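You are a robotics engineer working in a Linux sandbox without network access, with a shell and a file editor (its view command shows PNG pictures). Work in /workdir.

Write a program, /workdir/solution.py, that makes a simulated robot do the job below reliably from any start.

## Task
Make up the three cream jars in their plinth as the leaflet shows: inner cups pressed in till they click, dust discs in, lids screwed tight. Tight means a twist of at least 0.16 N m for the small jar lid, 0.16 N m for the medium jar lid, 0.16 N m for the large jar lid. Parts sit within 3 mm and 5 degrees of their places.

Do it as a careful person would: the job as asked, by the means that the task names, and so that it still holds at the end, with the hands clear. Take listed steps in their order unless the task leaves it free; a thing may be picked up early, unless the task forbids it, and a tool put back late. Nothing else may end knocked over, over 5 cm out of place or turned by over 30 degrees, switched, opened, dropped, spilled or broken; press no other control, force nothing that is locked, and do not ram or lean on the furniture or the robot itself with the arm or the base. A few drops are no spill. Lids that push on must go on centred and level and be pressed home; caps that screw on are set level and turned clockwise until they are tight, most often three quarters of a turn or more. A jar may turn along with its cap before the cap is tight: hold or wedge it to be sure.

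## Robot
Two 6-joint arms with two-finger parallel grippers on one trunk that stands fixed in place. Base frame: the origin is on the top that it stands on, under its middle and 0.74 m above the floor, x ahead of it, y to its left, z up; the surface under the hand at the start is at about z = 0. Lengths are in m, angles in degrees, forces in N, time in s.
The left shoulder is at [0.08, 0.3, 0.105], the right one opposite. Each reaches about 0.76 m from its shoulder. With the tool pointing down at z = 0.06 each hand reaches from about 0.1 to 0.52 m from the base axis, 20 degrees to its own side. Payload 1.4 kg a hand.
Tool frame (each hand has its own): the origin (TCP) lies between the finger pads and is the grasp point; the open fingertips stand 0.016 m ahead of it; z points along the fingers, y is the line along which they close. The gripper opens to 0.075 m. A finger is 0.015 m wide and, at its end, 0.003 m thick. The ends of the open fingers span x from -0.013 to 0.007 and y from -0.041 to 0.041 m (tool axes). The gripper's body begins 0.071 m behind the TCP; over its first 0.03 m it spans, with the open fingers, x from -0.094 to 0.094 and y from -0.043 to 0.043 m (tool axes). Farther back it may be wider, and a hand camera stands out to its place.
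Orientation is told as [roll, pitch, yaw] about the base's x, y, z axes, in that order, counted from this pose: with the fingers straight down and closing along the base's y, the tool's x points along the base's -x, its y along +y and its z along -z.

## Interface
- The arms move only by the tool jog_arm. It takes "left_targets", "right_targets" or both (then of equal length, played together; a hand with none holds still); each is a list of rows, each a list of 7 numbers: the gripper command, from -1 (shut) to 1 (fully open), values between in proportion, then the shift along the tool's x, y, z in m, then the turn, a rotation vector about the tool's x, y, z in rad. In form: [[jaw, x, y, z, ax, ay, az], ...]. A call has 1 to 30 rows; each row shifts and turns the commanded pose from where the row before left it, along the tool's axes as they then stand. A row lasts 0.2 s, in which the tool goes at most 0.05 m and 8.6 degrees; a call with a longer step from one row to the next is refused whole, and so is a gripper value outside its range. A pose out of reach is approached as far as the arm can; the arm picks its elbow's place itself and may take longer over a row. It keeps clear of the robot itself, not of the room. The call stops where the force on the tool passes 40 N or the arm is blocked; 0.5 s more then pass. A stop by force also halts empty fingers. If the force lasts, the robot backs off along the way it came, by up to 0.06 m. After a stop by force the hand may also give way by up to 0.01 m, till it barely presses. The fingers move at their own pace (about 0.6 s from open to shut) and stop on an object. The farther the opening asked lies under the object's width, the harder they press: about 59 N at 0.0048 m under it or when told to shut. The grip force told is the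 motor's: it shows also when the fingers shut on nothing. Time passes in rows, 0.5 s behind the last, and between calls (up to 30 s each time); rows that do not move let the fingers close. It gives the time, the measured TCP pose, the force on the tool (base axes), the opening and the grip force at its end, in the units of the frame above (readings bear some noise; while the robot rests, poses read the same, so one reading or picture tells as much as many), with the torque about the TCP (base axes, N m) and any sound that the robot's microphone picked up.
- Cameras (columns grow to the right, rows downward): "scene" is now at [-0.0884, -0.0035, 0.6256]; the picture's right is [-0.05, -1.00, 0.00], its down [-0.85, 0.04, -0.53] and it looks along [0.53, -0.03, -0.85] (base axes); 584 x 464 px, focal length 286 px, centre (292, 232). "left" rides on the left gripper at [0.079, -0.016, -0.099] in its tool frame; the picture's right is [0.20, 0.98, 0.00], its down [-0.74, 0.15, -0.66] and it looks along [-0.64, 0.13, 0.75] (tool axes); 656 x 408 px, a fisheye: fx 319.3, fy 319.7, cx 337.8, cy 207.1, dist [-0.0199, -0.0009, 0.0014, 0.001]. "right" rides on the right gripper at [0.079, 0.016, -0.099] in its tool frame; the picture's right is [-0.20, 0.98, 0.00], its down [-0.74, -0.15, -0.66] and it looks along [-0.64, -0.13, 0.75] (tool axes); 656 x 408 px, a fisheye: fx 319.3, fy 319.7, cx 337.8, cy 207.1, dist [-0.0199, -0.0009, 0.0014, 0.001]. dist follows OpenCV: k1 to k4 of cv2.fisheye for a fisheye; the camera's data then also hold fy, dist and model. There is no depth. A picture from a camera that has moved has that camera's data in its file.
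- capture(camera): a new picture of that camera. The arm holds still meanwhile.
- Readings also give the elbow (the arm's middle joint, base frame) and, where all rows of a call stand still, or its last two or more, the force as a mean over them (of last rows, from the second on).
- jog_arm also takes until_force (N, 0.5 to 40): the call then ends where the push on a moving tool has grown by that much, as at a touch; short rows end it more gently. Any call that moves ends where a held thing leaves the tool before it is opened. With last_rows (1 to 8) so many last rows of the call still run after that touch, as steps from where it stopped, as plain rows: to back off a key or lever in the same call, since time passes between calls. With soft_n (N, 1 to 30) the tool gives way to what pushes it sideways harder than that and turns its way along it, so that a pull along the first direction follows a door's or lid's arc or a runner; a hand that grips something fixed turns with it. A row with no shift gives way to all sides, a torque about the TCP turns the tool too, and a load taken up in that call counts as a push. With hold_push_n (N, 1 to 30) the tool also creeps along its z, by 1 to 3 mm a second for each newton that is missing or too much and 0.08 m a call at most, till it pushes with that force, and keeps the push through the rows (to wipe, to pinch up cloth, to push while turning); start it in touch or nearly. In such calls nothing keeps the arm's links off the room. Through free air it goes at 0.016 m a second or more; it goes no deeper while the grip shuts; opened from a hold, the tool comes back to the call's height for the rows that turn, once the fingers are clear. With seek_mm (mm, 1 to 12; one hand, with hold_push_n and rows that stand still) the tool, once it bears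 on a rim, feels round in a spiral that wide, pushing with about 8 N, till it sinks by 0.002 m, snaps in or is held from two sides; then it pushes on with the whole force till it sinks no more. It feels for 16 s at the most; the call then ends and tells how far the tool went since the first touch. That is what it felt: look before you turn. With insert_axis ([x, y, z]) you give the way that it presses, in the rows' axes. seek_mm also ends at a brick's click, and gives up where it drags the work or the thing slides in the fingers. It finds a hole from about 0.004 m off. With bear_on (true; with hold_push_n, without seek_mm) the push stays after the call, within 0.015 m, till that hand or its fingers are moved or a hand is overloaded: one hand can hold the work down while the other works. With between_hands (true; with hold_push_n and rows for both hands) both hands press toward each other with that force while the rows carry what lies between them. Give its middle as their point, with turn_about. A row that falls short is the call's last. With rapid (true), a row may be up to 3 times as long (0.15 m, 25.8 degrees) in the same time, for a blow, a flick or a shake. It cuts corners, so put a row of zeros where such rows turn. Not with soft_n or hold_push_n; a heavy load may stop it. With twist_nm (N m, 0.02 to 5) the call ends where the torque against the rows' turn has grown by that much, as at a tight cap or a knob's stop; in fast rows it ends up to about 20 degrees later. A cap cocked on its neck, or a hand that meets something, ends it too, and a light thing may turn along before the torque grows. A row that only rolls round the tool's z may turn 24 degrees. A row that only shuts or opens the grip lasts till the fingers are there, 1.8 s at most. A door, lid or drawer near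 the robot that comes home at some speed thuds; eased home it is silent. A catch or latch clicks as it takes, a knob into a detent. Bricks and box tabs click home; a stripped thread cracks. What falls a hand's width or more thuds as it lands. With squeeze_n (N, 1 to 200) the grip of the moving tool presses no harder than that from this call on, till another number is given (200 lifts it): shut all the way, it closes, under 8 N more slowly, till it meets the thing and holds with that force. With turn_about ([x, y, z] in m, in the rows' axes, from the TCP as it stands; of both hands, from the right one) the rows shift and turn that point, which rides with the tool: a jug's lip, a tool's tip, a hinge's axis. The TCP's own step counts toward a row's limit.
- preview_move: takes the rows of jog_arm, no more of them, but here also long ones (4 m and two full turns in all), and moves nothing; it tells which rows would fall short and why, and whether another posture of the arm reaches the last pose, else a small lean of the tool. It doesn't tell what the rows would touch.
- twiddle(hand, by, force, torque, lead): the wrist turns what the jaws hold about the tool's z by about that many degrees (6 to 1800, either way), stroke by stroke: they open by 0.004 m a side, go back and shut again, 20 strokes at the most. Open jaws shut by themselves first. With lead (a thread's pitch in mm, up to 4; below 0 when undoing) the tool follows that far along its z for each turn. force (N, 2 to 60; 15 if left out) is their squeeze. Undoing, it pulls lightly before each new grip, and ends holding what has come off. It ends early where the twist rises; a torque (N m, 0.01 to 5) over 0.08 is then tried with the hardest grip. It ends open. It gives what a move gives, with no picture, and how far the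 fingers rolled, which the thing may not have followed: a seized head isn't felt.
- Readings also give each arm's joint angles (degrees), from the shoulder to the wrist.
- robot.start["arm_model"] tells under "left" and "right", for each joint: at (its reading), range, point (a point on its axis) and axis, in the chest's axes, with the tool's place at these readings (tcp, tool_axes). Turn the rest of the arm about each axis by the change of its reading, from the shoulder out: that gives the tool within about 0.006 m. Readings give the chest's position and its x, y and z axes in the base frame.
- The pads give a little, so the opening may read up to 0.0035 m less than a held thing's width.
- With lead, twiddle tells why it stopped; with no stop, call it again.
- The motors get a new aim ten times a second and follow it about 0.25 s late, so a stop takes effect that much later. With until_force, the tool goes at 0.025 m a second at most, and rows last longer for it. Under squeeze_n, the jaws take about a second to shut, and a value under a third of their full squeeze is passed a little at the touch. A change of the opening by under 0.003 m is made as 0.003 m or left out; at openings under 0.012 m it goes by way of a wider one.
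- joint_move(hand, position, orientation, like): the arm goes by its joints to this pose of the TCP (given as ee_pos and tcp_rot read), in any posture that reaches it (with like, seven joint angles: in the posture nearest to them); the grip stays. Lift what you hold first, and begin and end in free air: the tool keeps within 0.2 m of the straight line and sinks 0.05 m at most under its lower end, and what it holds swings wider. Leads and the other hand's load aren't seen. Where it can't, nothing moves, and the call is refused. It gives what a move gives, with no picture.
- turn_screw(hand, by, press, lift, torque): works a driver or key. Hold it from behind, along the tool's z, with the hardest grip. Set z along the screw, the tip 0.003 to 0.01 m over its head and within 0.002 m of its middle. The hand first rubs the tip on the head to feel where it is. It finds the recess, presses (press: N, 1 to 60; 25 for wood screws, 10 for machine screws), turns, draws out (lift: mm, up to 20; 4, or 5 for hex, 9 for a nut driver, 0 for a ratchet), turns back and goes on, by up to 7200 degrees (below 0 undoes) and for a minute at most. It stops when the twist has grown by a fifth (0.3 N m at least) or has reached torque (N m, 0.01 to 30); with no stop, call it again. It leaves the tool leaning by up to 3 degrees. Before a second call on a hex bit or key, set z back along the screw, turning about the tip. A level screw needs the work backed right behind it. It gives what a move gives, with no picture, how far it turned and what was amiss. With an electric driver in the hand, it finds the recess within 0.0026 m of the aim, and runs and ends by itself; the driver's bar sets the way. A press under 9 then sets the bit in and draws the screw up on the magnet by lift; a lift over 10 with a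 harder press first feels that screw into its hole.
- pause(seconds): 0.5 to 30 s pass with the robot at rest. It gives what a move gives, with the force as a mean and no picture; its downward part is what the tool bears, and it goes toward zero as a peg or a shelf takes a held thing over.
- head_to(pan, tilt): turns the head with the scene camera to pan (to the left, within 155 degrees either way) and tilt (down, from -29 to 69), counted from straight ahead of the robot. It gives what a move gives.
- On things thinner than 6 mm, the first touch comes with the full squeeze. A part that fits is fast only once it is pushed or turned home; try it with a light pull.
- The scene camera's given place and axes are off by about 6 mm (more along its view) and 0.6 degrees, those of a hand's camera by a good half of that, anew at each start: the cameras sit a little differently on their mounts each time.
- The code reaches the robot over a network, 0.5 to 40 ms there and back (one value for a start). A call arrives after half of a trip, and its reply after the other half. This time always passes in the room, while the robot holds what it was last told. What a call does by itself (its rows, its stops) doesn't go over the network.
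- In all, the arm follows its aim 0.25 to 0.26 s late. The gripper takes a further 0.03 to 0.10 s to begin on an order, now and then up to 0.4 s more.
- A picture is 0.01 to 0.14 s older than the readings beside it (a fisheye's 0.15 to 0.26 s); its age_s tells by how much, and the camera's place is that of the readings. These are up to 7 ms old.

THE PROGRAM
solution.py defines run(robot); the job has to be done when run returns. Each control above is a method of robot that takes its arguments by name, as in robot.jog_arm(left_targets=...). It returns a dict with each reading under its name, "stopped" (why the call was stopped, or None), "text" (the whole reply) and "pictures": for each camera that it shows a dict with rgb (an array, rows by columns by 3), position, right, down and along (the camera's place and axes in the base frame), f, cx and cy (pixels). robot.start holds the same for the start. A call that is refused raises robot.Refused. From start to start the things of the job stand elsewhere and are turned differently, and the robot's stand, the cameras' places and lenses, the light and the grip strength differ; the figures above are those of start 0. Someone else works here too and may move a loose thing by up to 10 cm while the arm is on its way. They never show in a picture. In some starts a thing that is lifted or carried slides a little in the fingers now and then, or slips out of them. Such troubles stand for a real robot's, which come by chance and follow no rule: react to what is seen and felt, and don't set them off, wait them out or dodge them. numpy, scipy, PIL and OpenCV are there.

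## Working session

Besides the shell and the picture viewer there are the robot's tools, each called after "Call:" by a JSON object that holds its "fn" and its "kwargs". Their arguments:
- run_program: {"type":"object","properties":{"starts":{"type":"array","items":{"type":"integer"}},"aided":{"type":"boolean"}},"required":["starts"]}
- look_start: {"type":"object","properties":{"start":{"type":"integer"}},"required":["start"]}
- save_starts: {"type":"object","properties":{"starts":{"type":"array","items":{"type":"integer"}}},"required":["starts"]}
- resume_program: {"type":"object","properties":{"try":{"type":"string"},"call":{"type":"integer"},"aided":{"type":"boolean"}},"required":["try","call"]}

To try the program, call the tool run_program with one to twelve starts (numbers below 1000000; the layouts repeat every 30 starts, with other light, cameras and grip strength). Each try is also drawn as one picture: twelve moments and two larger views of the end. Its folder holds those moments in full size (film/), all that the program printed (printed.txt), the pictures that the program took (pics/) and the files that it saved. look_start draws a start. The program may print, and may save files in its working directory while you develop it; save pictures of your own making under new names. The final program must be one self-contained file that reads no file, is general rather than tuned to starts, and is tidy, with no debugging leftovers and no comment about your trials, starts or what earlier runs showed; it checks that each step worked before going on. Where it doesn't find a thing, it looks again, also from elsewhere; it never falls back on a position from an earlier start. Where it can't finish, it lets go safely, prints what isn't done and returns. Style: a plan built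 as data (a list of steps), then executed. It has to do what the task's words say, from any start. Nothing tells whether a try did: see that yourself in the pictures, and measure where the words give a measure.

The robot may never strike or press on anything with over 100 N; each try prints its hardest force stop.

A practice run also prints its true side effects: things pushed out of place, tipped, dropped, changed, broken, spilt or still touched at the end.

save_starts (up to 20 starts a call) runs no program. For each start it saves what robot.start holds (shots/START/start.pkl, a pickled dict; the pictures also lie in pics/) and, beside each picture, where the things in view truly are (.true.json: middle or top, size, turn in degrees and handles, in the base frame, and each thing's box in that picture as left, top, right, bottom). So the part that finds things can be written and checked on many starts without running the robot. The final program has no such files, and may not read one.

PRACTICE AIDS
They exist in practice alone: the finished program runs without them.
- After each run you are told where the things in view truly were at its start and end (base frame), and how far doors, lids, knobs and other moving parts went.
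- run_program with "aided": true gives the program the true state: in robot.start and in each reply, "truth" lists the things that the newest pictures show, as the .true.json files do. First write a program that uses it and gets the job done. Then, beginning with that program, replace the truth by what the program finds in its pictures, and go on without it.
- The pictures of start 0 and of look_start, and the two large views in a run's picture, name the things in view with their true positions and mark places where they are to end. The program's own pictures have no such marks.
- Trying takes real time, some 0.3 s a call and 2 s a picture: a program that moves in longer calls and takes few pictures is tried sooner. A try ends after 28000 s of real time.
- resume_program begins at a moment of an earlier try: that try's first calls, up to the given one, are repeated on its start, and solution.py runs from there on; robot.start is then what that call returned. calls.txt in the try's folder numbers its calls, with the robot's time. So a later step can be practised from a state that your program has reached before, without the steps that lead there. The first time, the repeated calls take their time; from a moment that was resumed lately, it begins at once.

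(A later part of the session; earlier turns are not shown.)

```bash
cd /workdir && cat src/f_search.py src/g_moves.py
```

```text
from e_bench import *
# ---------------------------------------------------------------- finding the plinth and the parts

MAP_POINTS = np.insert(np.mgrid[-0.12:0.62:0.002, -0.62:0.62:0.002].transpose(1, 2, 0), 2, 0.025, axis=2)
FOUND = 0.56         # the support that bears a loose part out
# The share of a part that shows its colour even so: a glare bleaches a lid, a cup's bore may lie in the dark.
FILLED = {"jar": 0.85, "cup": 0.55, "disc": 0.85, "lid": 0.35}
SIGHT = 0.34         # how far a hand camera tells parts apart


def find_plinth(picture, blockers=()):
    """The plinth's pose from a picture of the whole bench, or None."""
    guesses = [pose(rot(UP * turn * DEG), (x, y, PLINTH_TOP))
               for x in (0.22, 0.32, 0.42) for y in np.arange(-0.2, 0.21, 0.1) for turn in range(-24, 25, 6)]

    def level(guess):
        return near(pose(rot(UP * bearing(guess[:3, 0])), (*guess[:2, 3], PLINTH_TOP)),
                    (0.02, 0.02, 0.0005), (0.001, 0.001, 0.1))

    fit = picture.find(PLINTH, guesses, 0.06, level, blockers, keep=5)
    return flattened(fit.pose) if fit.support > 0.35 else None


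def find_leaflet(picture, bench):
    """Notes the leaflet's pose from a picture of the whole bench, if it shows there."""
    usual = bench.board @ pose(p=LEAFLET_NEAR)
    guesses = [usual @ pose(rot(UP * turn * DEG), Y_AXIS * y)
               for y in np.arange(-0.12, 0.13, 0.04) for turn in (-4, 0, 4)]
    upright = near(usual, (0.01, 0.1, 0.001), (0.002, 0.002, 0.05))
    fit = picture.find(leaflet_shape(LEAFLET_HALF, 0.0), guesses, 0.03, lambda _: upright)
    if fit.support > 0.45 and fit.breadth > 0.12:
        bench.leaflet = leaflet_shape(LEAFLET_HALF, 0.016), fit.pose


def flattened(plinth):
    return pose(rot(UP * bearing(plinth[:3, 0])), (*plinth[:2, 3], PLINTH_TOP))


@functools.cache
def ring_filter(radius):
    y, x = np.mgrid[-20:21, -20:21]
    turn, weight = np.arctan2(y, x), np.exp(-0.5 * ((np.hypot(x, y) - radius) / 1.2) ** 2)
    waves = np.array([-np.cos(turn), -np.sin(turn), np.cos(2 * turn), np.sin(2 * turn)])
    return np.float32(waves * weight / weight.sum() / 2)


def shades(rgb):
    """The colour key of the parts that each pixel could belong to, or -1."""
    red, green, blue = np.moveaxis(np.log(rgb + 12), -1, 0)
    return np.select([green - blue > 0.3, red - green > 0.17, (red > 4.1) & (red - green > -0.12)],
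                     [GOLD.argmax(), PINK.argmax(), LIGHT.argmax()], -1)


def right_colour(picture, bench, part, place):
    """How fully (0 to 1) the picture fills a part's outline with its colour."""
    pixels = picture.edges(part.shape, place, bench.things([part]))[1]
    if len(pixels) < 8:
        return 0.0
    weights = shares(pixels)
    inside = [np.int32(pixels + (weights @ pixels - pixels) * share + 0.5) for share in (0.15, 0.45)]
    filled = np.mean([weights @ (shades(picture.rgb[at[:, 1], at[:, 0]]) == part.colour) for at in inside])
    return min(1.0, filled / FILLED[part.kind])


def blobs(picture, bench):
    """Roundish patches of about a part's size, the clearest first: their colours and places."""
    pixels = np.float32(picture.pixels(MAP_POINTS))
    overhead = cv2.remap(np.float32(picture.channels / picture.faint), pixels, None, cv2.INTER_LINEAR,
                         borderMode=cv2.BORDER_REPLICATE)
    rgb = cv2.remap(picture.rgb, pixels, None, cv2.INTER_LINEAR)
    colour, shade = shades(cv2.blur(rgb, (9, 9))), shades(rgb)
    colour[cv2.blur(np.float32(shade == GOLD.argmax()), (17, 17)) > FILLED["lid"]] = GOLD.argmax()
    hollow = (colour < 0) & (cv2.blur(np.float32(shade == LIGHT.argmax()), (29, 29)) > 0.6)
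    colour[hollow] = LIGHT.argmax()
    slopes = np.array(np.gradient(cv2.GaussianBlur(overhead, (0, 0), 0.8), axis=(1, 0)))
    x, y = slopes / (np.hypot(*slopes) + 0.4)
    planes, sign, roundness = (x, y, x * x - y * y, 2 * x * y), np.where(hollow, -1, 1)[..., None], 0.0
    for radius in (7, 8.5, 10, 11.5, 13, 14.5, 16):
        terms = [cv2.filter2D(plane, -1, kernel) for plane, kernel in zip(planes, ring_filter(radius))]
        roundness = np.maximum(roundness, sign * sum(terms[:2]) + sum(terms[2:]))
    score = np.take_along_axis(roundness, colour[..., None], 2)[..., 0] * (picture.covers(pixels) & (colour >= 0))
    peaks = (score == cv2.dilate(score, np.ones((15, 15)))) & (score > 0.14)
    order = np.argsort(-score[peaks])
    colours, points = colour[peaks][order], MAP_POINTS[peaks][order]
    shown = bench.on_table(points) & ~picture.hidden(points, [bench.leaflet], -0.01)
    return list(zip(colours[shown], points[shown]))


def landed(bench, part, R, point):
    """The pose of a part that is turned like this and let down over a point."""
    place = pose(R, (*point[:2], 0.0)) @ pose(p=-part.shape.middle)
    corners = carry(place, part.shape.corners)
    floor = np.where(bench.on_plinth(corners) & bench.on_plinth(point), PLINTH_TOP, bench.ground(corners, -0.003))
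    for other in bench.parts.values():
        if other.home:
            over_it = np.linalg.norm(corners[:, :2] - other.pose[:2, 3], axis=1) < other.half - 0.004
            floor = np.maximum(floor, over_it * (other.pose[2, 3] + other.height - 0.008 * (other.kind == "disc")))
    return shifted(place, UP * (floor - corners[:, 2]).max())


def stances(bench, part, point):
    """The ways a part may stand near a point, and the ways it may have fallen."""
    spins = [rot(UP * part.period * k / 4) for k in range(4)] if part.period else [np.eye(3)]
    slopes = []
    outside, local = bench.off_board(point), carry(inverse(bench.board), point)
    for axis in (0, 1):
        if abs(outside[axis]) < part.half + 0.012 and outside[1 - axis] < part.half + 0.012:
            slopes.append(np.cross(UP, bench.board[:3, axis]) * np.sign(local[axis]))
    about = [heading(turn * DEG) for turn in range(0, 360, 30)]
    if part.kind == "disc":
        fallen = [rot(axis * lean * DEG) @ rot(UP * bearing(axis)) for axis in about for lean in (40, 156)]
    else:
        fallen = [rot(axis * (86 if part.kind == "cup" else 90) * DEG) @ rot(UP * bearing(axis)) for axis in about]
        fallen += [rot(X_AXIS * np.pi) @ spin for spin in spins]
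    return [[landed(bench, part, rot(lean) @ R, point) for R in turns
             for lean in [np.zeros(3)] + [slope * degrees * DEG for slope in slopes for degrees in leans]]
            for turns, leans in ((spins, (12, 24)), (fallen, (15,)))]


def resting(bench, part, guess):
    """A prior: about this pose, with the part's lowest point on the ground."""
    about = near(guess, 0.01, 10 * DEG)
    if bench.on_plinth(carry(guess, part.shape.middle)):
        return about

    def prior(place):
        corners = carry(place, part.shape.corners)
        return np.r_[about(place), (corners[:, 2] - bench.ground(corners, -0.003)).min() / 0.0015]
    return prior


def follow_up(picture, bench, part, guesses, reach):
    """Fits a resting part by its edges."""
    fit = picture.find(part.shape, guesses, reach, lambda guess: resting(bench, part, guess), bench.things([part]), 2)
    fit.support = min(fit.support, 3.5 * fit.breadth)
    return fit


def refind(picture, bench, part, guesses, reach):
    """The same, with its support cut down where the colour or the size in the picture is in doubt."""
    fit = follow_up(picture, bench, part, guesses, reach)
    fit.support *= min(right_colour(picture, bench, part, fit.pose), fit.count / 40)
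    return fit


def recognise(picture, bench, part, point):
    """Fits a part near a point, however it stands or lies."""
    standing, fallen = (refind(picture, bench, part, guesses, 0.02) for guesses in stances(bench, part, point))
    return fallen if fallen.evidence > standing.evidence + 10 and fallen.support > standing.support + 0.05 else standing


def in_view(picture, bench, part, place):
    return (np.linalg.norm(place[:3, 3] - picture.camera[:3, 3]) < SIGHT - 0.03
            and picture.edges(part.shape, place, bench.things([part]))[4] > 0.8)


def survey(picture, bench, loose, anywhere=False):
    """Brings the loose parts in a hand camera's picture up to date, and gives those that it shows."""
    shown, hints = [], [(part.colour, part.trace) for part in loose if part.trace is not None]
    for part in loose:
        if part.pose is not None and in_view(picture, bench, part, part.pose):
            fit = refind(picture, bench, part, [part.pose], 0.01) if part.sure else None
            if fit and fit.support > FOUND:
                part.pose = fit.pose
                shown.append(part)
            else:
                hints.append((part.colour, part.middle))
                part.pose, part.sure = None, False
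    if any(part.pose is None for part in loose):
        patches = hints + [(colour, point) for colour, point in blobs(picture, bench)
                           if np.linalg.norm(point - picture.camera[:3, 3]) < SIGHT
                           and (anywhere or not bench.on_plinth(point, -0.004))]
        sought = [part for part in loose if not part.sure]
        for part in seek(picture, bench, sought, patches, FOUND, 8 if anywhere else 3):
            part.sure = True
            shown.append(part)
    return shown


def seek(picture, bench, sought, patches, least, spare):
    """Matches parts with the patches of a picture that no other part accounts for; gives those matched."""
    known = [part for part in bench.parts.values() if part.pose is not None and part not in sought and not part.home]
    kept, matches = {part: part.pose for part in sought}, []
    for part in sought:
        part.pose = None
    for colour in {part.colour for part in sought if kept[part] is None}:
        parts, points = [part for part in sought if part.colour == colour], []
        for shade, point in patches:
            if (shade == colour and all(np.linalg.norm(point - other.middle) > other.half + 0.008 for other in known)
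                    and all(np.linalg.norm(point[:2] - other[:2]) > 0.012 for other in points)):
                points.append(point)
        fits = [[recognise(picture, bench, part, point) for point in points[:len(parts) + spare]] for part in parts]
        matches += assign(parts, fits, [least + 0.1 * (kept[part] is not None) for part in parts])
    for part in sought:
        part.pose = kept[part]
    for part, fit in matches:
        part.pose = fit.pose
    return [part for part, _ in matches]


def assign(parts, fits, least):
    """Gives each part at most one of its fits, and no two parts the same place."""
    worth = np.array([[fit.count * (fit.support - bar) * (fit.view > 0.65) for fit in row]
                      for row, bar in zip(fits, least)]).clip(0)
    for first, second in itertools.combinations(range(worth.shape[1]), 2):
        best = worth.argmax(0)
        a, b = (carry(fits[best[k]][k].pose, parts[best[k]].shape.middle) for k in (first, second))
        if np.linalg.norm(a - b) < 0.028 and worth[:, second].any():
            for row, values in zip(fits, worth):
                if values[second] > values[first]:
                    row[first], values[first] = row[second], values[second]
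                values[second] = 0
    return [(parts[i], fits[i][j]) for i, j in zip(*linear_sum_assignment(-worth)) if worth[i, j] > 0]
from f_search import *
# ---------------------------------------------------------------- getting about

TRAVEL_HEIGHT = 0.13
TRAVEL_GAP = 0.012
TUCKS = ((0, 100, 70, 90), (-28, 116, 77, 90))      # the middle joints with the hand drawn in, and far in


def over(point, yaw, height):
    return pose(rot(UP * yaw) @ TOOL_DOWN, (point[0], point[1], height))


def yaw_of(tool):
    return bearing(np.cross(tool[:3, 1], UP))


def backed(tool, distance):
    return tool @ pose(p=-UP * distance)


def hand_and_load(arm):
    """Points on the hand and on what it holds, in the tool's frame."""
    points = hand_points(round(arm.opening, 3))
    return points if arm.held is None else np.vstack([points, carry(arm.grip, arm.held.shape.corners)])


def nearly(arm, goal, pivot=None, margin=JOINT_MARGIN):
    """The pose, turned no more than the arm needs to reach it, or None."""
    azimuth = arm.azimuth(goal[:3, 3])
    easy = over(goal[:3, 3], azimuth + np.clip(wrap(yaw_of(goal) - azimuth), -80 * DEG, 80 * DEG), goal[2, 3])
    for share in (0, 0.25, 0.5, 1):
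        found = arm.leaned(between(goal, easy, share), pivot, margin=margin)
        if found is not None:
            return found
    return None


def aloft(arm, goal):
    """The pose at travelling height over a goal, or None."""
    height = max(TRAVEL_HEIGHT, 0.094 + hand_and_load(arm)[:, 2].max())
    if goal[2, 3] > height - 0.002:
        return nearly(arm, goal)
    return nearly(arm, shifted(goal, UP * (height - goal[2, 3])), margin=2.5 * DEG)


def tucked(joints, tuck):
    """The posture with the hand drawn in and up."""
    return np.r_[joints[0], np.radians(tuck), joints[5]]


def clear_way(arm, bench, goal):
    """Whether a pose is near by, with nothing in the straight way to it."""
    here, points = arm.tool, hand_and_load(arm)
    step = pose_step(inverse(here) @ goal)
    if np.linalg.norm(step[:3]) > 0.12 or np.linalg.norm(step[3:]) > 45 * DEG:
        return False
    marks = [between(here, goal, share) for share in np.linspace(0, 1, 9)[1:]]
    return all(arm.reaches(mark, 0.0) and bench.clearance(carry(mark, points)) > 0.008 for mark in marks)


def swing_route(arm, bench, first, last, wary):
    """Joint angles along the freest way between two postures, drawing the hand in if need be."""
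    detours = [[]] + [[tucked(end, tuck) for end in ends] for tuck in TUCKS for ends in ([first], [last], [first, last])]
    points, routes = hand_and_load(arm), []
    for by_way_of in detours[-1:] if wary else detours:
        marks = [first, *by_way_of, last]
        route = [a + (b - a) * share for a, b in zip(marks, marks[1:])
                 for share in np.linspace(0, 1, 2 + int(np.abs(b - a).max() / (7 * DEG)))[1:]]
        lacking = [DEG - arm.chain.room(joints, arm.opening) for joints in route[:-1]]
        if bench.plinth is not None:
            lacking += [10 * (TRAVEL_GAP - bench.clearance(carry(arm.chain.true(joints), points)))
                        for joints in route[:-1]]
        routes.append((np.sum(np.clip(lacking, 0, None) ** 2), route))
        if routes[-1][0] == 0:
            break
    return min(routes, key=lambda entry: entry[0])[1]


def swing_over(arm, bench, goal):
    """Goes up, and over everything to a pose at travelling height."""
    last = arm.joints_for(goal)
    for attempt in range(3):
        if attempt == 2:
            arm.take_posture(tucked(arm.joints, TUCKS[-1]))
        above = aloft(arm, arm.tool)
        first = arm.joints if above is None else arm.joints_for(above)
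        route = [first, *swing_route(arm, bench, first, last, attempt > 0)]
        if above is not None and arm.tool[2, 3] < TRAVEL_HEIGHT - 0.03:
            arm.draw(above)
        arm.trim = np.eye(4)
        if arm.follow([arm.chain.read(joints) for joints in route])["stopped"]:
            raise Trouble("the arm met something on its way")
        if np.abs(arm.joints - last).max() < 14 * DEG:
            if np.abs(arm.joints - last).max() > 2 * DEG:
                arm.glide(goal)
            return
    raise Trouble("the arm does not get there")


def travel(arm, bench, goal):
    """Goes to a pose: straight where that is free, else over everything and down."""
    if goal is None or bench.plinth is None or not clear_way(arm, bench, goal):
        above = None if goal is None else aloft(arm, goal)
        if above is None:
            raise Trouble("a place is out of reach")
        swing_over(arm, bench, above)
        if above[2, 3] < goal[2, 3] + 0.002:
            return
    if arm.glide(goal, 0.7)["stopped"]:
        raise Trouble("the hand met something on its way")
    if np.linalg.norm(arm.miss(goal)[0]) > 0.03:
        raise Trouble("the hand does not get there")


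def withdraw(arm, clear, further=0.02):
    """Draws the tool back along its axis until it is clear of a part, and then a little further."""
    for distance, go in ((clear, arm.draw), (further, arm.glide)):
        goal = arm.leaned(backed(arm.tool, distance), carry(arm.tool, UP * (TIP - distance)))
        go(backed(arm.tool, distance) if goal is None else goal)


def park(arm, bench):
    """Draws the hand in and swings it as far to its own side as there is room."""
    for out in arm.sign * np.array([62, 50, 38, 26]) * DEG:
        goal = arm.leaned(over(arm.base + 0.19 * heading(out), out, 0.15))
        if bench.plinth is not None and bench.clearance(carry(goal, hand_points(OPEN))) > 0.035:
            break
    if np.linalg.norm(arm.tool[:3, 3] - goal[:3, 3]) > 0.025:
        travel(arm, bench, goal)


def lookout(arm, point, yaw=None):
    """A pose at travelling height from which the hand camera sees a point well, or None."""
    yaws = [arm.azimuth(point)] if yaw is None else [yaw, arm.azimuth(point)]
    for yaw, drawn_in in itertools.product(yaws, (0, 0.04, 0.08, 0.12, -0.04, -0.08)):
        spot = point - drawn_in * heading(arm.azimuth(point))
        goal = arm.leaned(over(spot, yaw, TRAVEL_HEIGHT + 0.004), np.r_[spot[:2], 0.02], 24 * DEG)
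        if goal is not None:
            return goal
    return None


# ---------------------------------------------------------------- looking with a hand camera


def snap(arm, bench):
    """Takes a picture with the hand camera, placed by the plinth where that is in view."""
    arm.take(arm.robot.pause(seconds=0.5))
    picture = Picture(arm.robot.capture(camera=arm.side)["pictures"][arm.side], arm.tool @ arm.chain.mount())
    mount_picture(arm, picture)
    fit = sight_plinth(picture, bench, rough=len(arm.chain.views) < 3)
    if fit is not None:
        anchor(arm, bench, inverse(picture.camera) @ fit.pose, fit)
        mount_picture(arm, picture)
    return picture


def mount_picture(arm, picture):
    tool = arm.tool
    picture.camera, picture.blockers = tool @ arm.chain.mount(), [(hand_shape(round(arm.opening, 3)), tool)]
    if arm.held:
        picture.blockers.append((arm.held.shape, tool @ arm.grip))


def sight_plinth(picture, bench, rough):
    """Fits the plinth, together with the jars that stand in it; gives None where too little shows."""
    jars = [part for part in bench.parts.values() if part.home and part.kind == "jar"]
    shape = Group([(PLINTH, np.eye(4))] + [(jar.shape, inverse(bench.plinth) @ bench.seat(jar)) for jar in jars])
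    others = bench.placed(jars)
    if len(picture.edges(shape, bench.plinth, others)[0]) < 45:
        return None
    for reach, turns, least, count in [(0.006, [0], 0.45, 32), (0.04, np.arange(-10.5, 11, 3.5), 0.5, 55)][rough:]:
        guesses = [bench.plinth @ pose(rot(UP * turn * DEG)) for turn in turns]
        fit = picture.find(shape, guesses, reach, lambda guess: near(guess, 0.02, 0.1), others)
        if fit.support > least and fit.count > count and fit.breadth > 0.06:
            return picture.fit(shape, fit.pose, near(fit.pose, 0.02, 0.1), others, (2, 1.5))
    return None


def anchor(arm, bench, seen, fit):
    """Squares the arm's calibration with a sight of the plinth, or notes that the plinth has moved.

    Once the arm is calibrated, a sight that disagrees counts only if it is clear and at the right height."""
    chain, joints, info = arm.chain, arm.joints + arm.play, fit.info

    def amiss(slack):
        step = pose_step(inverse(bench.plinth) @ chain.true(joints) @ chain.mount() @ seen)
        return np.linalg.solve(info + np.diag((slack * VIEW_SPREAD) ** -2), info @ step)

    step = amiss(np.array([20, 20, 2, 2, 2, 20]))
    calibrated, apart = len(chain.views) >= CALIBRATION_VIEWS - 2, max(np.hypot(*step[:2]), 0.18 * abs(step[5]))
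    if calibrated and (abs(step[2]) > 0.004 or (apart > 0.004 and fit.support < 0.58)):
        return
    if calibrated and apart > 0.008:
        bench.move_plinth(bench.plinth @ step_pose(step * [1, 1, 0, 0, 0, 1]))
    elif all(np.linalg.norm(joints - old[0]) > 12 * DEG for old in chain.views):
        chain.learn_plinth(joints, seen, info, bench.plinth)
    arm.trim = bench.plinth @ inverse(step_pose(amiss(np.array([4, 4, 2, 2, 2, 4])))) @ inverse(bench.plinth)


def study_fingers(arm, data):
    """Finds where the camera sits on the hand from its picture of the empty fingers."""
    picture = Picture(data, arm.chain.told_mount)
    guesses = [pose(p=UP * z) for z in (-0.006, -0.003, 0, 0.003, 0.006)]
    fit = picture.find(hand_shape(round(arm.opening, 4)), guesses, 0.01, lambda _: near(np.eye(4), 0.004, 0.25 * DEG))
    if fit.support > 0.6:
        arm.chain.learn_fingers(inverse(picture.camera) @ fit.pose, fit.info)
    return fit.support > 0.6


def study_grip(arm, picture):
    """Finds how the held part sits in the fingers; tells whether it could."""
    part, tool = arm.held, arm.tool
    picture.blockers, bite = picture.blockers[:1], UP * (TIP - BITE)

    def pinched(guess):
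        about = near(guess, 0.003, 5 * DEG)

        def prior(place):
            grip = inverse(tool) @ place
            return np.r_[about(place), (grip[:3, 3] + grip[:3, 2] * part.tips)[1] / 0.001, grip[1, 2] / (2 * DEG)]
        return prior

    def search(reach, turns):
        guesses = [tool @ turned(arm.grip, rot(Y_AXIS * turn * DEG), bite) for turn in turns]
        return picture.find(part.shape, guesses, reach, pinched)

    fit = search(0.004, [0])
    if fit.support < 0.6:
        fit = max(fit, search(0.012, range(-40, 41, 10)), key=lambda other: other.support + 0.05 * (other is fit))
    unmoved = np.linalg.norm(pose_step(inverse(tool @ arm.grip) @ fit.pose)[:3]) < 0.0015
    if fit.support > 0.42:
        arm.grip = inverse(tool) @ fit.pose
    mount_picture(arm, picture)
    return fit.support > (0.3 if unmoved else 0.42)


def calibration_poses(arm, bench):
    """Poses that show the plinth and differ as much as they can."""
    lens, choices = Lens(arm.robot.start["pictures"][arm.side]), []
    pockets = carry(bench.plinth, [(x, y, 0) for x, y, _ in POCKETS])
    grid = itertools.product((-25, 0, 25), (0.2, 0.28, 0.36, 0.43), range(-100, 101, 25), (0, 15))
    for turn, radius, roll, lean in grid:
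        azimuth = arm.azimuth(pockets[1]) + turn * DEG
        goal = over(arm.base + radius * heading(azimuth), azimuth + roll * DEG, TRAVEL_HEIGHT + 0.005)
        goal = turned(goal, rot(np.cross(heading(azimuth), UP) * lean * DEG), goal[:3, 3])
        pixels = lens.project(carry(inverse(goal @ arm.chain.mount()), pockets))
        if (lens.covers(pixels, 35).all() and pixels[:, 1].mean() < 170 and arm.reaches(goal, 4 * DEG)
                and bench.clearance(carry(goal, hand_and_load(arm))) > 0.03):
            choices.append((arm.joints_for(goal), goal))
    chosen = sorted(choices, key=lambda choice: np.linalg.norm(choice[0] - arm.chain.home))[:1]
    weights = np.array([2, 2, 2, 2, 2, 0.7])
    while len(chosen) < min(CALIBRATION_VIEWS, len(choices)):
        chosen.append(max(choices, key=lambda c: min(np.linalg.norm(weights * (c[0] - old[0])) for old in chosen)))
    return [goal for _, goal in chosen[:1] + sorted(chosen[1:], key=lambda choice: choice[0][5])]
```

```bash
cd /workdir && cat src/h_grasps.py src/i_cell.py
```

```text
from g_moves import *
# ---------------------------------------------------------------- choosing grasps and places

MOST_TILT = 41 * DEG         # of the tool
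# How far over its seat a part begins to enter.
ENTRY = {"jar": lambda part: POCKET_DEPTH, "cup": lambda part: part.height - 0.0015,
         "disc": lambda part: 0.0062, "lid": lambda part: 0.01}


@dataclass
class Grasp:
    arm: Arm
    hold: np.ndarray         # the tool's pose in the part's frame
    settled: np.ndarray      # the same once the fingers have squared the part up
    span: float              # the part's width between the fingers
    opening: float
    direct: bool             # whether the part can go to its seat like this


def hold_pose(part, yaw, pitch=0.0, roll=0.0, by_rim=False):
    height = (0.0025 if by_rim else part.tips) + BITE
    if abs(pitch) > 110 * DEG:
        height = 0.004 if by_rim else 0.01
    elif part.kind == "disc":
        height += 0.004 * abs(np.sin(pitch)) + 0.005 * abs(np.sin(roll))
    R = rot(UP * yaw) @ TOOL_DOWN @ rot(Y_AXIS * pitch) @ rot(X_AXIS * roll)
    return backed(pose(R, UP * height), TIP - BITE)


def depth(part, hold):
    """How far the tool must draw back for its tips to be clear of the part."""
    return TIP - carry(inverse(hold), part.shape.corners)[:, 2].min()


def just_clear(arm, part, hold, tool):
    """The tool's pose with its tips just clear of the part that it is to take, or None."""
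    clear = depth(part, hold) + 0.005
    return arm.leaned(backed(tool, clear), carry(tool, UP * (TIP - clear)), 18 * DEG, 3 * DEG)


def free_room(bench, tool, opening, but, backs=(0.0, 0.015)):
    """The least gap to other things as the hand comes down on a pose."""
    points = [carry(backed(tool, back), hand_points(round(opening, 3))) for back in backs]
    return min(bench.headroom(points[0]) + 0.004, *(bench.clearance(there, but) for there in points))


def holds(part):
    """Ways to take a part as (yaw, pitch, roll, by its rim), in groups from the best to the worst.

    A disc is taken by its tab, unless that is out of reach or the disc lies on it."""
    round_yaws, pitches = np.arange(0, 359, 15), (0, 8, 16, 24, 32)
    if part.kind == "disc":
        styles = [((0, 180), pitch, roll, False) for pitch in pitches for roll in (0, 8, 16)]
        styles += [(round_yaws, pitch, 0, True) for pitch in (0, 12, 24)]
        styles += [((90, 270), pitch, roll, True) for pitch in (116, 120, 124, 155) for roll in (0, 8, 16)]
    else:
        yaws, rolls = ((0, 90, 180, 270), (0, 8, 16)) if part.kind == "jar" else (round_yaws, (0,))
        styles = [(yaws, pitch, roll, False)
                  for pitch in (*pitches, 40, 52, 58, 70, 90, 142, 148, 160, 180) for roll in rolls]
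    for yaws, pitch, roll, by_rim in sorted(styles, key=lambda style: style[1] + 1.5 * style[2] + 26 * style[3]):
        yield [(yaw * DEG, p * DEG, r * DEG, by_rim) for yaw in yaws for p in {pitch, -pitch} for r in {roll, -roll}]


@dataclass
class Shun:
    """A grasp not to try again, nor those within some turn of it. With no arm, just a place to avoid."""
    arm: Arm
    tool: np.ndarray
    turn: float = 20 * DEG

    def covers(self, arm, tool):
        step = pose_step(inverse(self.tool) @ tool)
        return arm is self.arm and np.linalg.norm(step[:3]) < 0.03 and np.linalg.norm(step[3:]) < self.turn


def best_grasp(arm, bench, part, place, shunned=(), least=0.003, margin=2 * JOINT_MARGIN):
    """The best way for an arm to take a part that lies at a place, with its cost, or None."""
    found = []
    for rank, group in enumerate(holds(part)):
        for yaw, pitch, roll, by_rim in group:
            hold = hold_pose(part, yaw, pitch, roll, by_rim)
            tool, span = place @ hold, 2 * part.half - 0.01 if by_rim else part.width
            slant = angle(tool[:3, 2], -UP)
            if slant > MOST_TILT or any(shun.covers(arm, tool) for shun in shunned):
                continue
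            joints = arm.joints_for(tool)
            if (arm.chain.room(joints, span + 0.012) < margin
                    or not arm.reaches(backed(tool, min(0.02, depth(part, hold))), margin / 2)
                    or just_clear(arm, part, hold, tool) is None):
                continue
            for slack in (0.018, 0.012):
                opening = min(OPEN, span + slack)
                room, spare = free_room(bench, tool, opening, [part]), arm.chain.room(joints, opening)
                if room > least:
                    cost = (rank + 400 * max(0, 0.009 - room) + 0.4 * abs(joints[5]) + 60 * (0.018 - slack)
                            + 0.3 * abs(joints[5] - arm.joints[5]) + 12 * max(0, 7 * DEG - spare) + slant)
                    settled = hold_pose(part, yaw, pitch, 0.0, by_rim)
                    found.append((cost, Grasp(arm, hold, settled, span, opening, pitch == 0 and not by_rim)))
                if room > 0.009:
                    break
        if found and min(cost for cost, _ in found) < rank + 2:
            break
    return min(found, key=lambda entry: entry[0], default=None)


def tool_at_seat(bench, part, grip, yaw, rise=0.0):
    return bench.seat(part) @ pose(rot(UP * yaw), UP * rise) @ inverse(grip)


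def seating(arm, bench, part, grip):
    """The best turn at which an arm brings a part to its seat, with its cost, or None."""
    found = []
    for yaw in np.arange(0, 359, 90 if part.kind == "jar" else 10) * DEG:
        seated, entering = (tool_at_seat(bench, part, grip, yaw, rise) for rise in (0, ENTRY[part.kind](part) + 0.003))
        if not arm.reaches(seated):
            continue
        able = arm.leaned(entering, carry(entering, grip[:3, 3]), 6 * DEG)
        room = free_room(bench, seated, part.width + 0.01, bench.stack(part), (0.0,))
        if able is not None and room > 0.001:
            joints = arm.joints_for(able)
            roll = abs(joints[5] - 95 * DEG) if part.kind == "lid" else 0.2 * abs(joints[5])
            found.append((roll + 60 * angle(able[:3, 2], entering[:3, 2]) + 400 * max(0, 0.008 - room)
                          + 12 * max(0, 7 * DEG - arm.chain.room(joints)), yaw))
    return min(found, default=None)


def free_spots(bench, part, arm, taker, avoided):
    """Some flat places with room for a part that both arms reach, the best first.

    A pale part shows better on the board than beside it."""
    ring = np.array([1.3 * part.half * heading(turn * DEG) + UP * z
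                     for turn in range(0, 360, 30) for z in (0.012, 0.025)])
    found, spots, pale = [], [], part.colour == LIGHT.argmax()
    for x, y in itertools.product(np.arange(0.08, 0.47, 0.008), np.arange(-0.36, 0.361, 0.015)):
        spot, beyond = np.array([x, y, 0.0]), bench.off_board((x, y, 0.0)).max()
        radii = [np.linalg.norm(spot - other.base) for other in (arm, taker)]
        flat = not -0.018 < beyond < 1.3 * part.half + 0.003
        if (flat and min(radii) > 0.22 and radii[0] < 0.44 and radii[1] < 0.5 and np.hypot(x, y) > 0.12
                and all(np.linalg.norm((spot - other)[:2]) > 0.04 for other in avoided)):
            room = bench.clearance(spot + ring, [part])
            if room > 0.006:
                found.append((max(0, 0.04 - room) + 0.5 * max(0, max(radii) - 0.36) + 0.03 * abs(x - 0.22)
                              + max(0, part.half + 0.008 - abs(beyond)) + 0.015 * (pale and beyond > 0), spot))
    for _, spot in sorted(found, key=lambda entry: entry[0]):
        if len(spots) < 20 and all(np.linalg.norm(spot - other) > 0.024 for other in spots):
            spots.append(spot)
    return spots


def come_to_rest(bench, part, place):
    """The pose that a part falls to when it is let go of there."""
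    lean = tilt(place)
    if lean < (95 if part.kind == "disc" else 30) * DEG:
        lean = 0.0
    elif lean < 130 * DEG:
        lean = 90 * DEG
    fall = rot(unit(np.cross(UP, place[:3, 2])) * (lean - tilt(place)))
    return landed(bench, part, fall @ place[:3, :3], carry(place, part.shape.middle))


def laying(arm, bench, spot, slant, upright):
    """The tool's poses that put the held part down on a spot, the best first."""
    part, grip, found = arm.held, arm.grip, []
    for yaw in np.arange(0, 359, 20) * DEG:
        R = over(spot, yaw, 0)[:3, :3] @ rot(Y_AXIS * slant) @ grip[:3, :3]
        tool = landed(bench, part, swing(R[:, 2], UP) @ R if upright else R, spot) @ inverse(grip)
        joints = arm.joints_for(shifted(tool, UP * 0.02))
        spare = min(arm.chain.room(there, arm.span + 0.016) for there in (joints, arm.joints_for(tool)))
        if spare > JOINT_MARGIN:
            room = free_room(bench, tool, arm.span + 0.014, [part])
            if room > 0.004:
                found.append((400 * max(0, 0.012 - room) + 0.4 * abs(joints[5] - arm.joints[5])
                              + 6 * max(0, 10 * DEG - spare), tool))
    return [tool for _, tool in sorted(found, key=lambda entry: entry[0])]


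def outlook(taker, bench, part, place):
    """How well an arm can go on with a part at a place.

    0: it can't take it; 1: it can; 2: it can take it square or right it further; 3: even if it rolls a little."""
    def gain(turn):
        _, grasp = best_grasp(taker, bench, part, turned(place, rot(UP * turn), middle)) or (None, None)
        return 0 if grasp is None else 1 + (grasp.direct or angle(grasp.hold[:3, 2], -UP) < tilt(place) - 27 * DEG)

    middle = carry(place, part.shape.middle)
    if (plain := gain(0.0)) < 2:
        return plain
    return 2 + (tilt(place) < 30 * DEG or gain(-20 * DEG) == gain(20 * DEG) == 2)


def setting_down(arm, bench, taker, spots):
    """The tool's pose that puts the held part down as upright as can be, and with the best outlook, or None."""
    part, grip = arm.held, arm.grip
    pitch = np.arctan2(grip[0, 2], -grip[2, 2])
    best, chosen = -1, None
    for lean in np.radians((0, 10, 20, 78, 84, 90, 155) if part.kind == "disc" else (0, 10, 20, 90, 100, 110, 180)):
        slant = pitch - np.sign(pitch) * lean
        if abs(slant) > MOST_TILT or (best >= 0 and lean > 130 * DEG) or (best >= 2 and lean > 85 * DEG):
            continue
        for tool in itertools.chain.from_iterable(laying(arm, bench, spot, slant, lean == 0) for spot in spots):
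            worth = outlook(taker, bench, part, come_to_rest(bench, part, tool @ grip))
            if worth > best:
                best, chosen = worth, tool
            if best == 3:
                return chosen
    return chosen


def roll_range(arm, axis, height):
    """The longest run of yaws, in clockwise order, at which the upright tool reaches a point."""
    yaws = arm.azimuth(axis) + np.arange(120, -121, -5) * DEG
    groups = itertools.groupby(yaws, lambda yaw: arm.reaches(over(axis, yaw, height), 2 * DEG))
    return max((list(group) for able, group in groups if able), key=len, default=[])
from h_grasps import *
# ---------------------------------------------------------------- finding, taking and putting down

MOST_SWEEPS = 2


class Cell:
    """The robot at its bench. One arm works at a time, while the other is parked."""

    def __init__(self, robot):
        self.robot, self.bench = robot, Bench()
        self.troubles = (Trouble, robot.Refused, np.linalg.LinAlgError)
        self.arms = [Arm(robot, side) for side in ("left", "right")]
        self.decoys, self.shunned = [], []      # places that held nothing, grasps that failed
        self.misses = 0                         # close looks in a row that did not show the part

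    def go(self, arm, goal):
        for other in self.arms:
            if other is not arm:
                park(other, self.bench)
        travel(arm, self.bench, goal)

    def scene(self):
        for arm in self.arms:
            park(arm, self.bench)
        data = self.robot.capture(camera="scene")["pictures"]["scene"]
        return Picture(data, camera_pose(data))

    def overview(self):
        """Looks in a picture of the whole bench for the parts that no hand camera has placed."""
        bench, picture = self.bench, self.scene()
        sought = [part for part in bench.loose() if not part.sure]
        for part in sought:
            part.pose = None
        patches = [(colour, point) for colour, point in blobs(picture, bench) if not bench.on_plinth(point, -0.004)
                   and not any(arm.masks(picture.camera[:3, 3], point) for arm in self.arms)
                   and all(np.linalg.norm(point[:2] - decoy[:2]) > 0.02 for decoy in self.decoys)]
        seek(picture, bench, sought, patches, 0.35, 8)

    def check_plinth(self):
        """Looks whether the plinth has been moved."""
        picture, plinth = self.scene(), self.bench.plinth
        if picture.fit(PLINTH, plinth, near(plinth, 0.004, DEG), self.bench.placed()).support < 0.3:
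            found = find_plinth(picture)
            if found is not None:
                self.bench.move_plinth(found)

    def look(self, arm, anywhere=False):
        picture = snap(arm, self.bench)
        return survey(picture, self.bench, [part for part in self.bench.loose() if part is not arm.held], anywhere)

    def nearest(self, point):
        return min(self.arms, key=lambda arm: np.linalg.norm(point - arm.base))

    def nearest_hand(self, point):
        return min(self.arms, key=lambda arm: np.linalg.norm(point - arm.tool[:3, 3]))

    def look_over(self, spot):
        """Brings the nearer hand camera to bear on a place; gives the arm, or None where it can't."""
        arm = self.nearest(spot)
        goal = lookout(arm, spot) if self.bench.on_table(spot) else None
        if goal is None or self.bench.clearance(carry(goal, hand_and_load(arm))) < TRAVEL_GAP:
            return None
        self.go(arm, goal)
        if arm.jaw < OPEN:
            arm.spread(OPEN)
        return arm

    def look_for(self, part, spots):
        for spot in spots:
            arm = self.look_over(spot)
            if arm and part in self.look(arm, anywhere=True):
                return

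    def sweep(self, part):
        """Looks for a part all over the bench with the hand cameras."""
        spots = [carry(self.bench.plinth, (-0.02, y, 0)) for y in (0.08, -0.08)]
        for arm in self.arms:
            spots += [arm.base + radius * heading(-arm.sign * turn * DEG) for radius, turns in
                      ((0.36, (-35, -5, 25, 55, 75)), (0.17, (85, 45, 0, -45))) for turn in turns]
        part.sweeps += 1
        self.look_for(part, spots if part.sweeps <= MOST_SWEEPS else [])
        if part.pose is None:
            self.decoys.clear()
            raise Trouble("it is nowhere to be seen")

    def seaters(self, part):
        """The arms that can put a part in its place, the best first."""
        grip, seat = inverse(hold_pose(part, 0.0)), self.bench.seat(part)[:3, 3]
        options = [(seating(arm, self.bench, part, grip), arm) for arm in self.arms]
        costs = {arm: option[0] + 20 * np.linalg.norm(seat - arm.base) for option, arm in options if option}
        if not costs:
            raise Trouble("its place is out of reach")
        return [arm for arm in sorted(costs, key=costs.get) if costs[arm] < min(costs.values()) + 1.5]

    def choose(self, part, seaters, favourite=None, present=None):
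        """The best grasp by either arm, or None. The arm that is present has the benefit of the doubt."""
        for least in (0.003, -0.001):
            options = [best_grasp(arm, self.bench, part, part.pose, self.shunned, least,
                                  JOINT_MARGIN * (1 if arm is present else 2)) for arm in self.arms]
            options = [(cost + 4 * (grasp.arm not in seaters or not grasp.direct)
                        - 2 * (grasp.arm is present) - 8 * (grasp.arm is favourite), grasp)
                       for cost, grasp in filter(None, options)]
            if options:
                return min(options, key=lambda option: option[0])[1]
        return None

    def choose_here(self, part, seaters, favourite, arm):
        """The same with a hand over the part: its fingers are set, and the robot has agreed to its grasp."""
        while (grasp := self.choose(part, seaters, favourite, arm)) and grasp.arm is arm:
            if abs(arm.jaw - grasp.opening) > 0.001:
                arm.spread(grasp.opening)
            if arm.allows(part.pose @ grasp.hold):
                break
            self.shunned.append(Shun(arm, part.pose @ grasp.hold, 10 * DEG))
        return grasp

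    def approach(self, part, seaters, favourite=None):
        """Brings a hand just over a part that it has seen from there; gives the grasp, or None if there is none."""
        if part.pose is None and part.trace is not None:
            self.look_for(part, [part.trace])
        part.trace = None
        for attempt in range(6):
            if part.pose is None and attempt < 4:
                self.overview()
            if part.pose is None:
                self.sweep(part)
            spot, grasp = part.middle, self.choose(part, seaters, favourite)
            arm = grasp.arm if grasp else self.nearest(spot)
            self.go(arm, lookout(arm, spot, grasp and yaw_of(part.pose @ grasp.hold)))
            if arm.jaw < OPEN:
                arm.spread(OPEN)
            if part not in self.look(arm, self.bench.on_plinth(spot)) and not part.sure:
                self.decoys.append(spot)
                part.pose = None
                continue
            grasp = self.choose_here(part, seaters, favourite, arm)
            if grasp is None:
                return None
            if grasp.arm is not arm:
                favourite = grasp.arm
            elif np.linalg.norm(part.middle - spot) < 0.04 and self.poise(part, grasp):
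                return grasp
        raise Trouble("it is never where it was seen")

    def poise(self, part, grasp):
        """Looks at a part from close over its grasp; tells whether it is still there."""
        arm, tool, before = grasp.arm, part.pose @ grasp.hold, part.pose
        self.go(arm, nearly(arm, backed(tool, depth(part, grasp.hold) + 0.02), tool[:3, 3]))
        picture = snap(arm, self.bench)
        fit = follow_up(picture, self.bench, part, [part.pose], 0.006)
        if fit.support < 0.5 or fit.count < 30 or np.linalg.norm(fit.pose[:3, 3] - before[:3, 3]) > 0.012:
            self.misses += 1
            if self.misses % 2 == 0:
                self.shunned.append(Shun(arm, tool))
            part.pose, part.sure = None, False
            survey(picture, self.bench, self.bench.loose())
            return False
        spin = 0.0 if part.period else rotvec(before[:3, :3].T @ fit.pose[:3, :3])[2]
        part.pose, self.misses = fit.pose @ pose(rot(-UP * spin)), 0
        return True

    def take(self, part, grasp):
        """Shuts the poised hand on a part and lifts it."""
        arm, tool, bite = grasp.arm, part.pose @ grasp.hold, UP * (TIP - BITE)
        clear = depth(part, grasp.hold) + 0.005
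        self.shunned.append(Shun(arm, tool))
        above = just_clear(arm, part, grasp.hold, tool)
        if above is None:
            raise Trouble("it is out of reach")
        arm.glide(above, 0.5)
        arm.settle(above, 0.0012, bite, 0.003, tries=4)
        if not arm.feel_to(tool, bite, 10):
            withdraw(arm, clear)
            raise Trouble("the fingers met something on the way down")
        arm.settle(tool, 0.0012, bite, 0.001, tries=5)
        arm.shut(part.squeeze)
        if not grasp.span - 0.0075 < arm.opening < grasp.span + 0.004 or arm.opening < 0.0012:
            arm.spread(grasp.opening)
            withdraw(arm, clear)
            raise Trouble("the fingers did not shut on it")
        self.shunned.pop()
        self.decoys.clear()
        arm.held, arm.grip, arm.span, part.pose, part.sure = part, inverse(grasp.settled), grasp.span, None, False
        lifted = arm.leaned(shifted(arm.tool, UP * 0.04))
        arm.draw(shifted(arm.tool, UP * 0.04) if lifted is None else lifted)

    def see_hold(self, arm):
        """Takes a picture and finds the held part in it; gives the picture and whether it was found."""
        arm.check_hold()
        picture = snap(arm, self.bench)
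        arm.check_hold()
        return picture, study_grip(arm, picture)

    def release(self, arm, slack=0.012):
        part, clear = arm.held, depth(arm.held, inverse(arm.grip)) + 0.004
        part.pose, arm.held = arm.tool @ arm.grip, None
        arm.spread(arm.span + slack)
        arm.still(2)
        withdraw(arm, clear)

    def spot_for(self, arm, taker):
        """The tool's pose that puts the held part on a free place where the taker can get it."""
        for avoided in ([shun.tool[:3, 3] for shun in self.shunned], []):
            tool = setting_down(arm, self.bench, taker, free_spots(self.bench, arm.held, arm, taker, avoided))
            if tool is not None:
                return tool
        raise Trouble("there is no free place to put it down")

    def set_down(self, arm, taker):
        part, tool = arm.held, self.spot_for(arm, taker)
        self.go(arm, nearly(arm, shifted(tool, UP * 0.07), carry(tool, arm.grip[:3, 3])))
        picture, _ = self.see_hold(arm)
        survey(picture, self.bench, [other for other in self.bench.loose() if other.pose is not None])
        tool = self.spot_for(arm, taker)
        self.go(arm, arm.leaned(shifted(tool, UP * 0.02)))
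        arm.check_hold()
        arm.glide(shifted(tool, UP * 0.004), 0.3)
        for attempt in range(5):
            corners = carry(arm.tool @ arm.grip, part.shape.corners)
            if self.bench.headroom(corners) < (0.001 if attempt < 4 else 0.008):
                break
            arm.glide(tool, 0.3, until_force=8)
        else:
            self.shunned.append(Shun(None, tool))
            raise Trouble("it does not come down on the bench")
        self.release(arm, 0.016)
        part.pose, part.sure = come_to_rest(self.bench, part, part.pose), tilt(part.pose) < 30 * DEG

    def make_room(self, part):
        """Moves away the loose part that stands closest to one that no hand can get at."""
        self.shunned.clear()
        apart = {other: np.linalg.norm(other.middle - part.middle) for other in self.bench.loose()
                 if other is not part and other.pose is not None}
        other = min(apart, key=apart.get, default=None)
        grasp = self.approach(other, self.arms) if other and apart[other] < 0.08 else None
        if grasp is None:
            raise Trouble("no hand can get at it")
        self.shunned.append(Shun(None, other.pose))
        self.take(other, grasp)
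        self.see_hold(grasp.arm)
        self.set_down(grasp.arm, grasp.arm)

    def fetch(self, part):
        """Gets a part square into a hand that can put it in its place, and gives that arm."""
        seaters, handed_to = self.seaters(part), None
        for _ in range(6):
            grasp = self.approach(part, seaters, handed_to)
            if grasp is None:
                self.make_room(part)
                continue
            arm = grasp.arm
            self.take(part, grasp)
            _, seen = self.see_hold(arm)
            if seen and arm in seaters and grasp.span == part.width and angle(arm.grip[:3, 2], -UP) < 7 * DEG:
                return arm
            handed_to = None if arm in seaters else seaters[0]
            self.set_down(arm, handed_to or arm)
        raise Trouble("it would not sit square in the hand")

    def let_go(self):
        """Leaves both hands empty, open and clear of the work."""
        for arm, _ in itertools.product(self.arms, range(3)):
            with contextlib.suppress(*self.troubles):
                if arm.held is not None:
                    arm.check_hold()
                    self.set_down(arm, arm)
        for arm in self.arms:
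            with contextlib.suppress(*self.troubles):
                if arm.tool[2, 3] < TRAVEL_HEIGHT - 0.03:
                    withdraw(arm, 0.02, 0.01)
```

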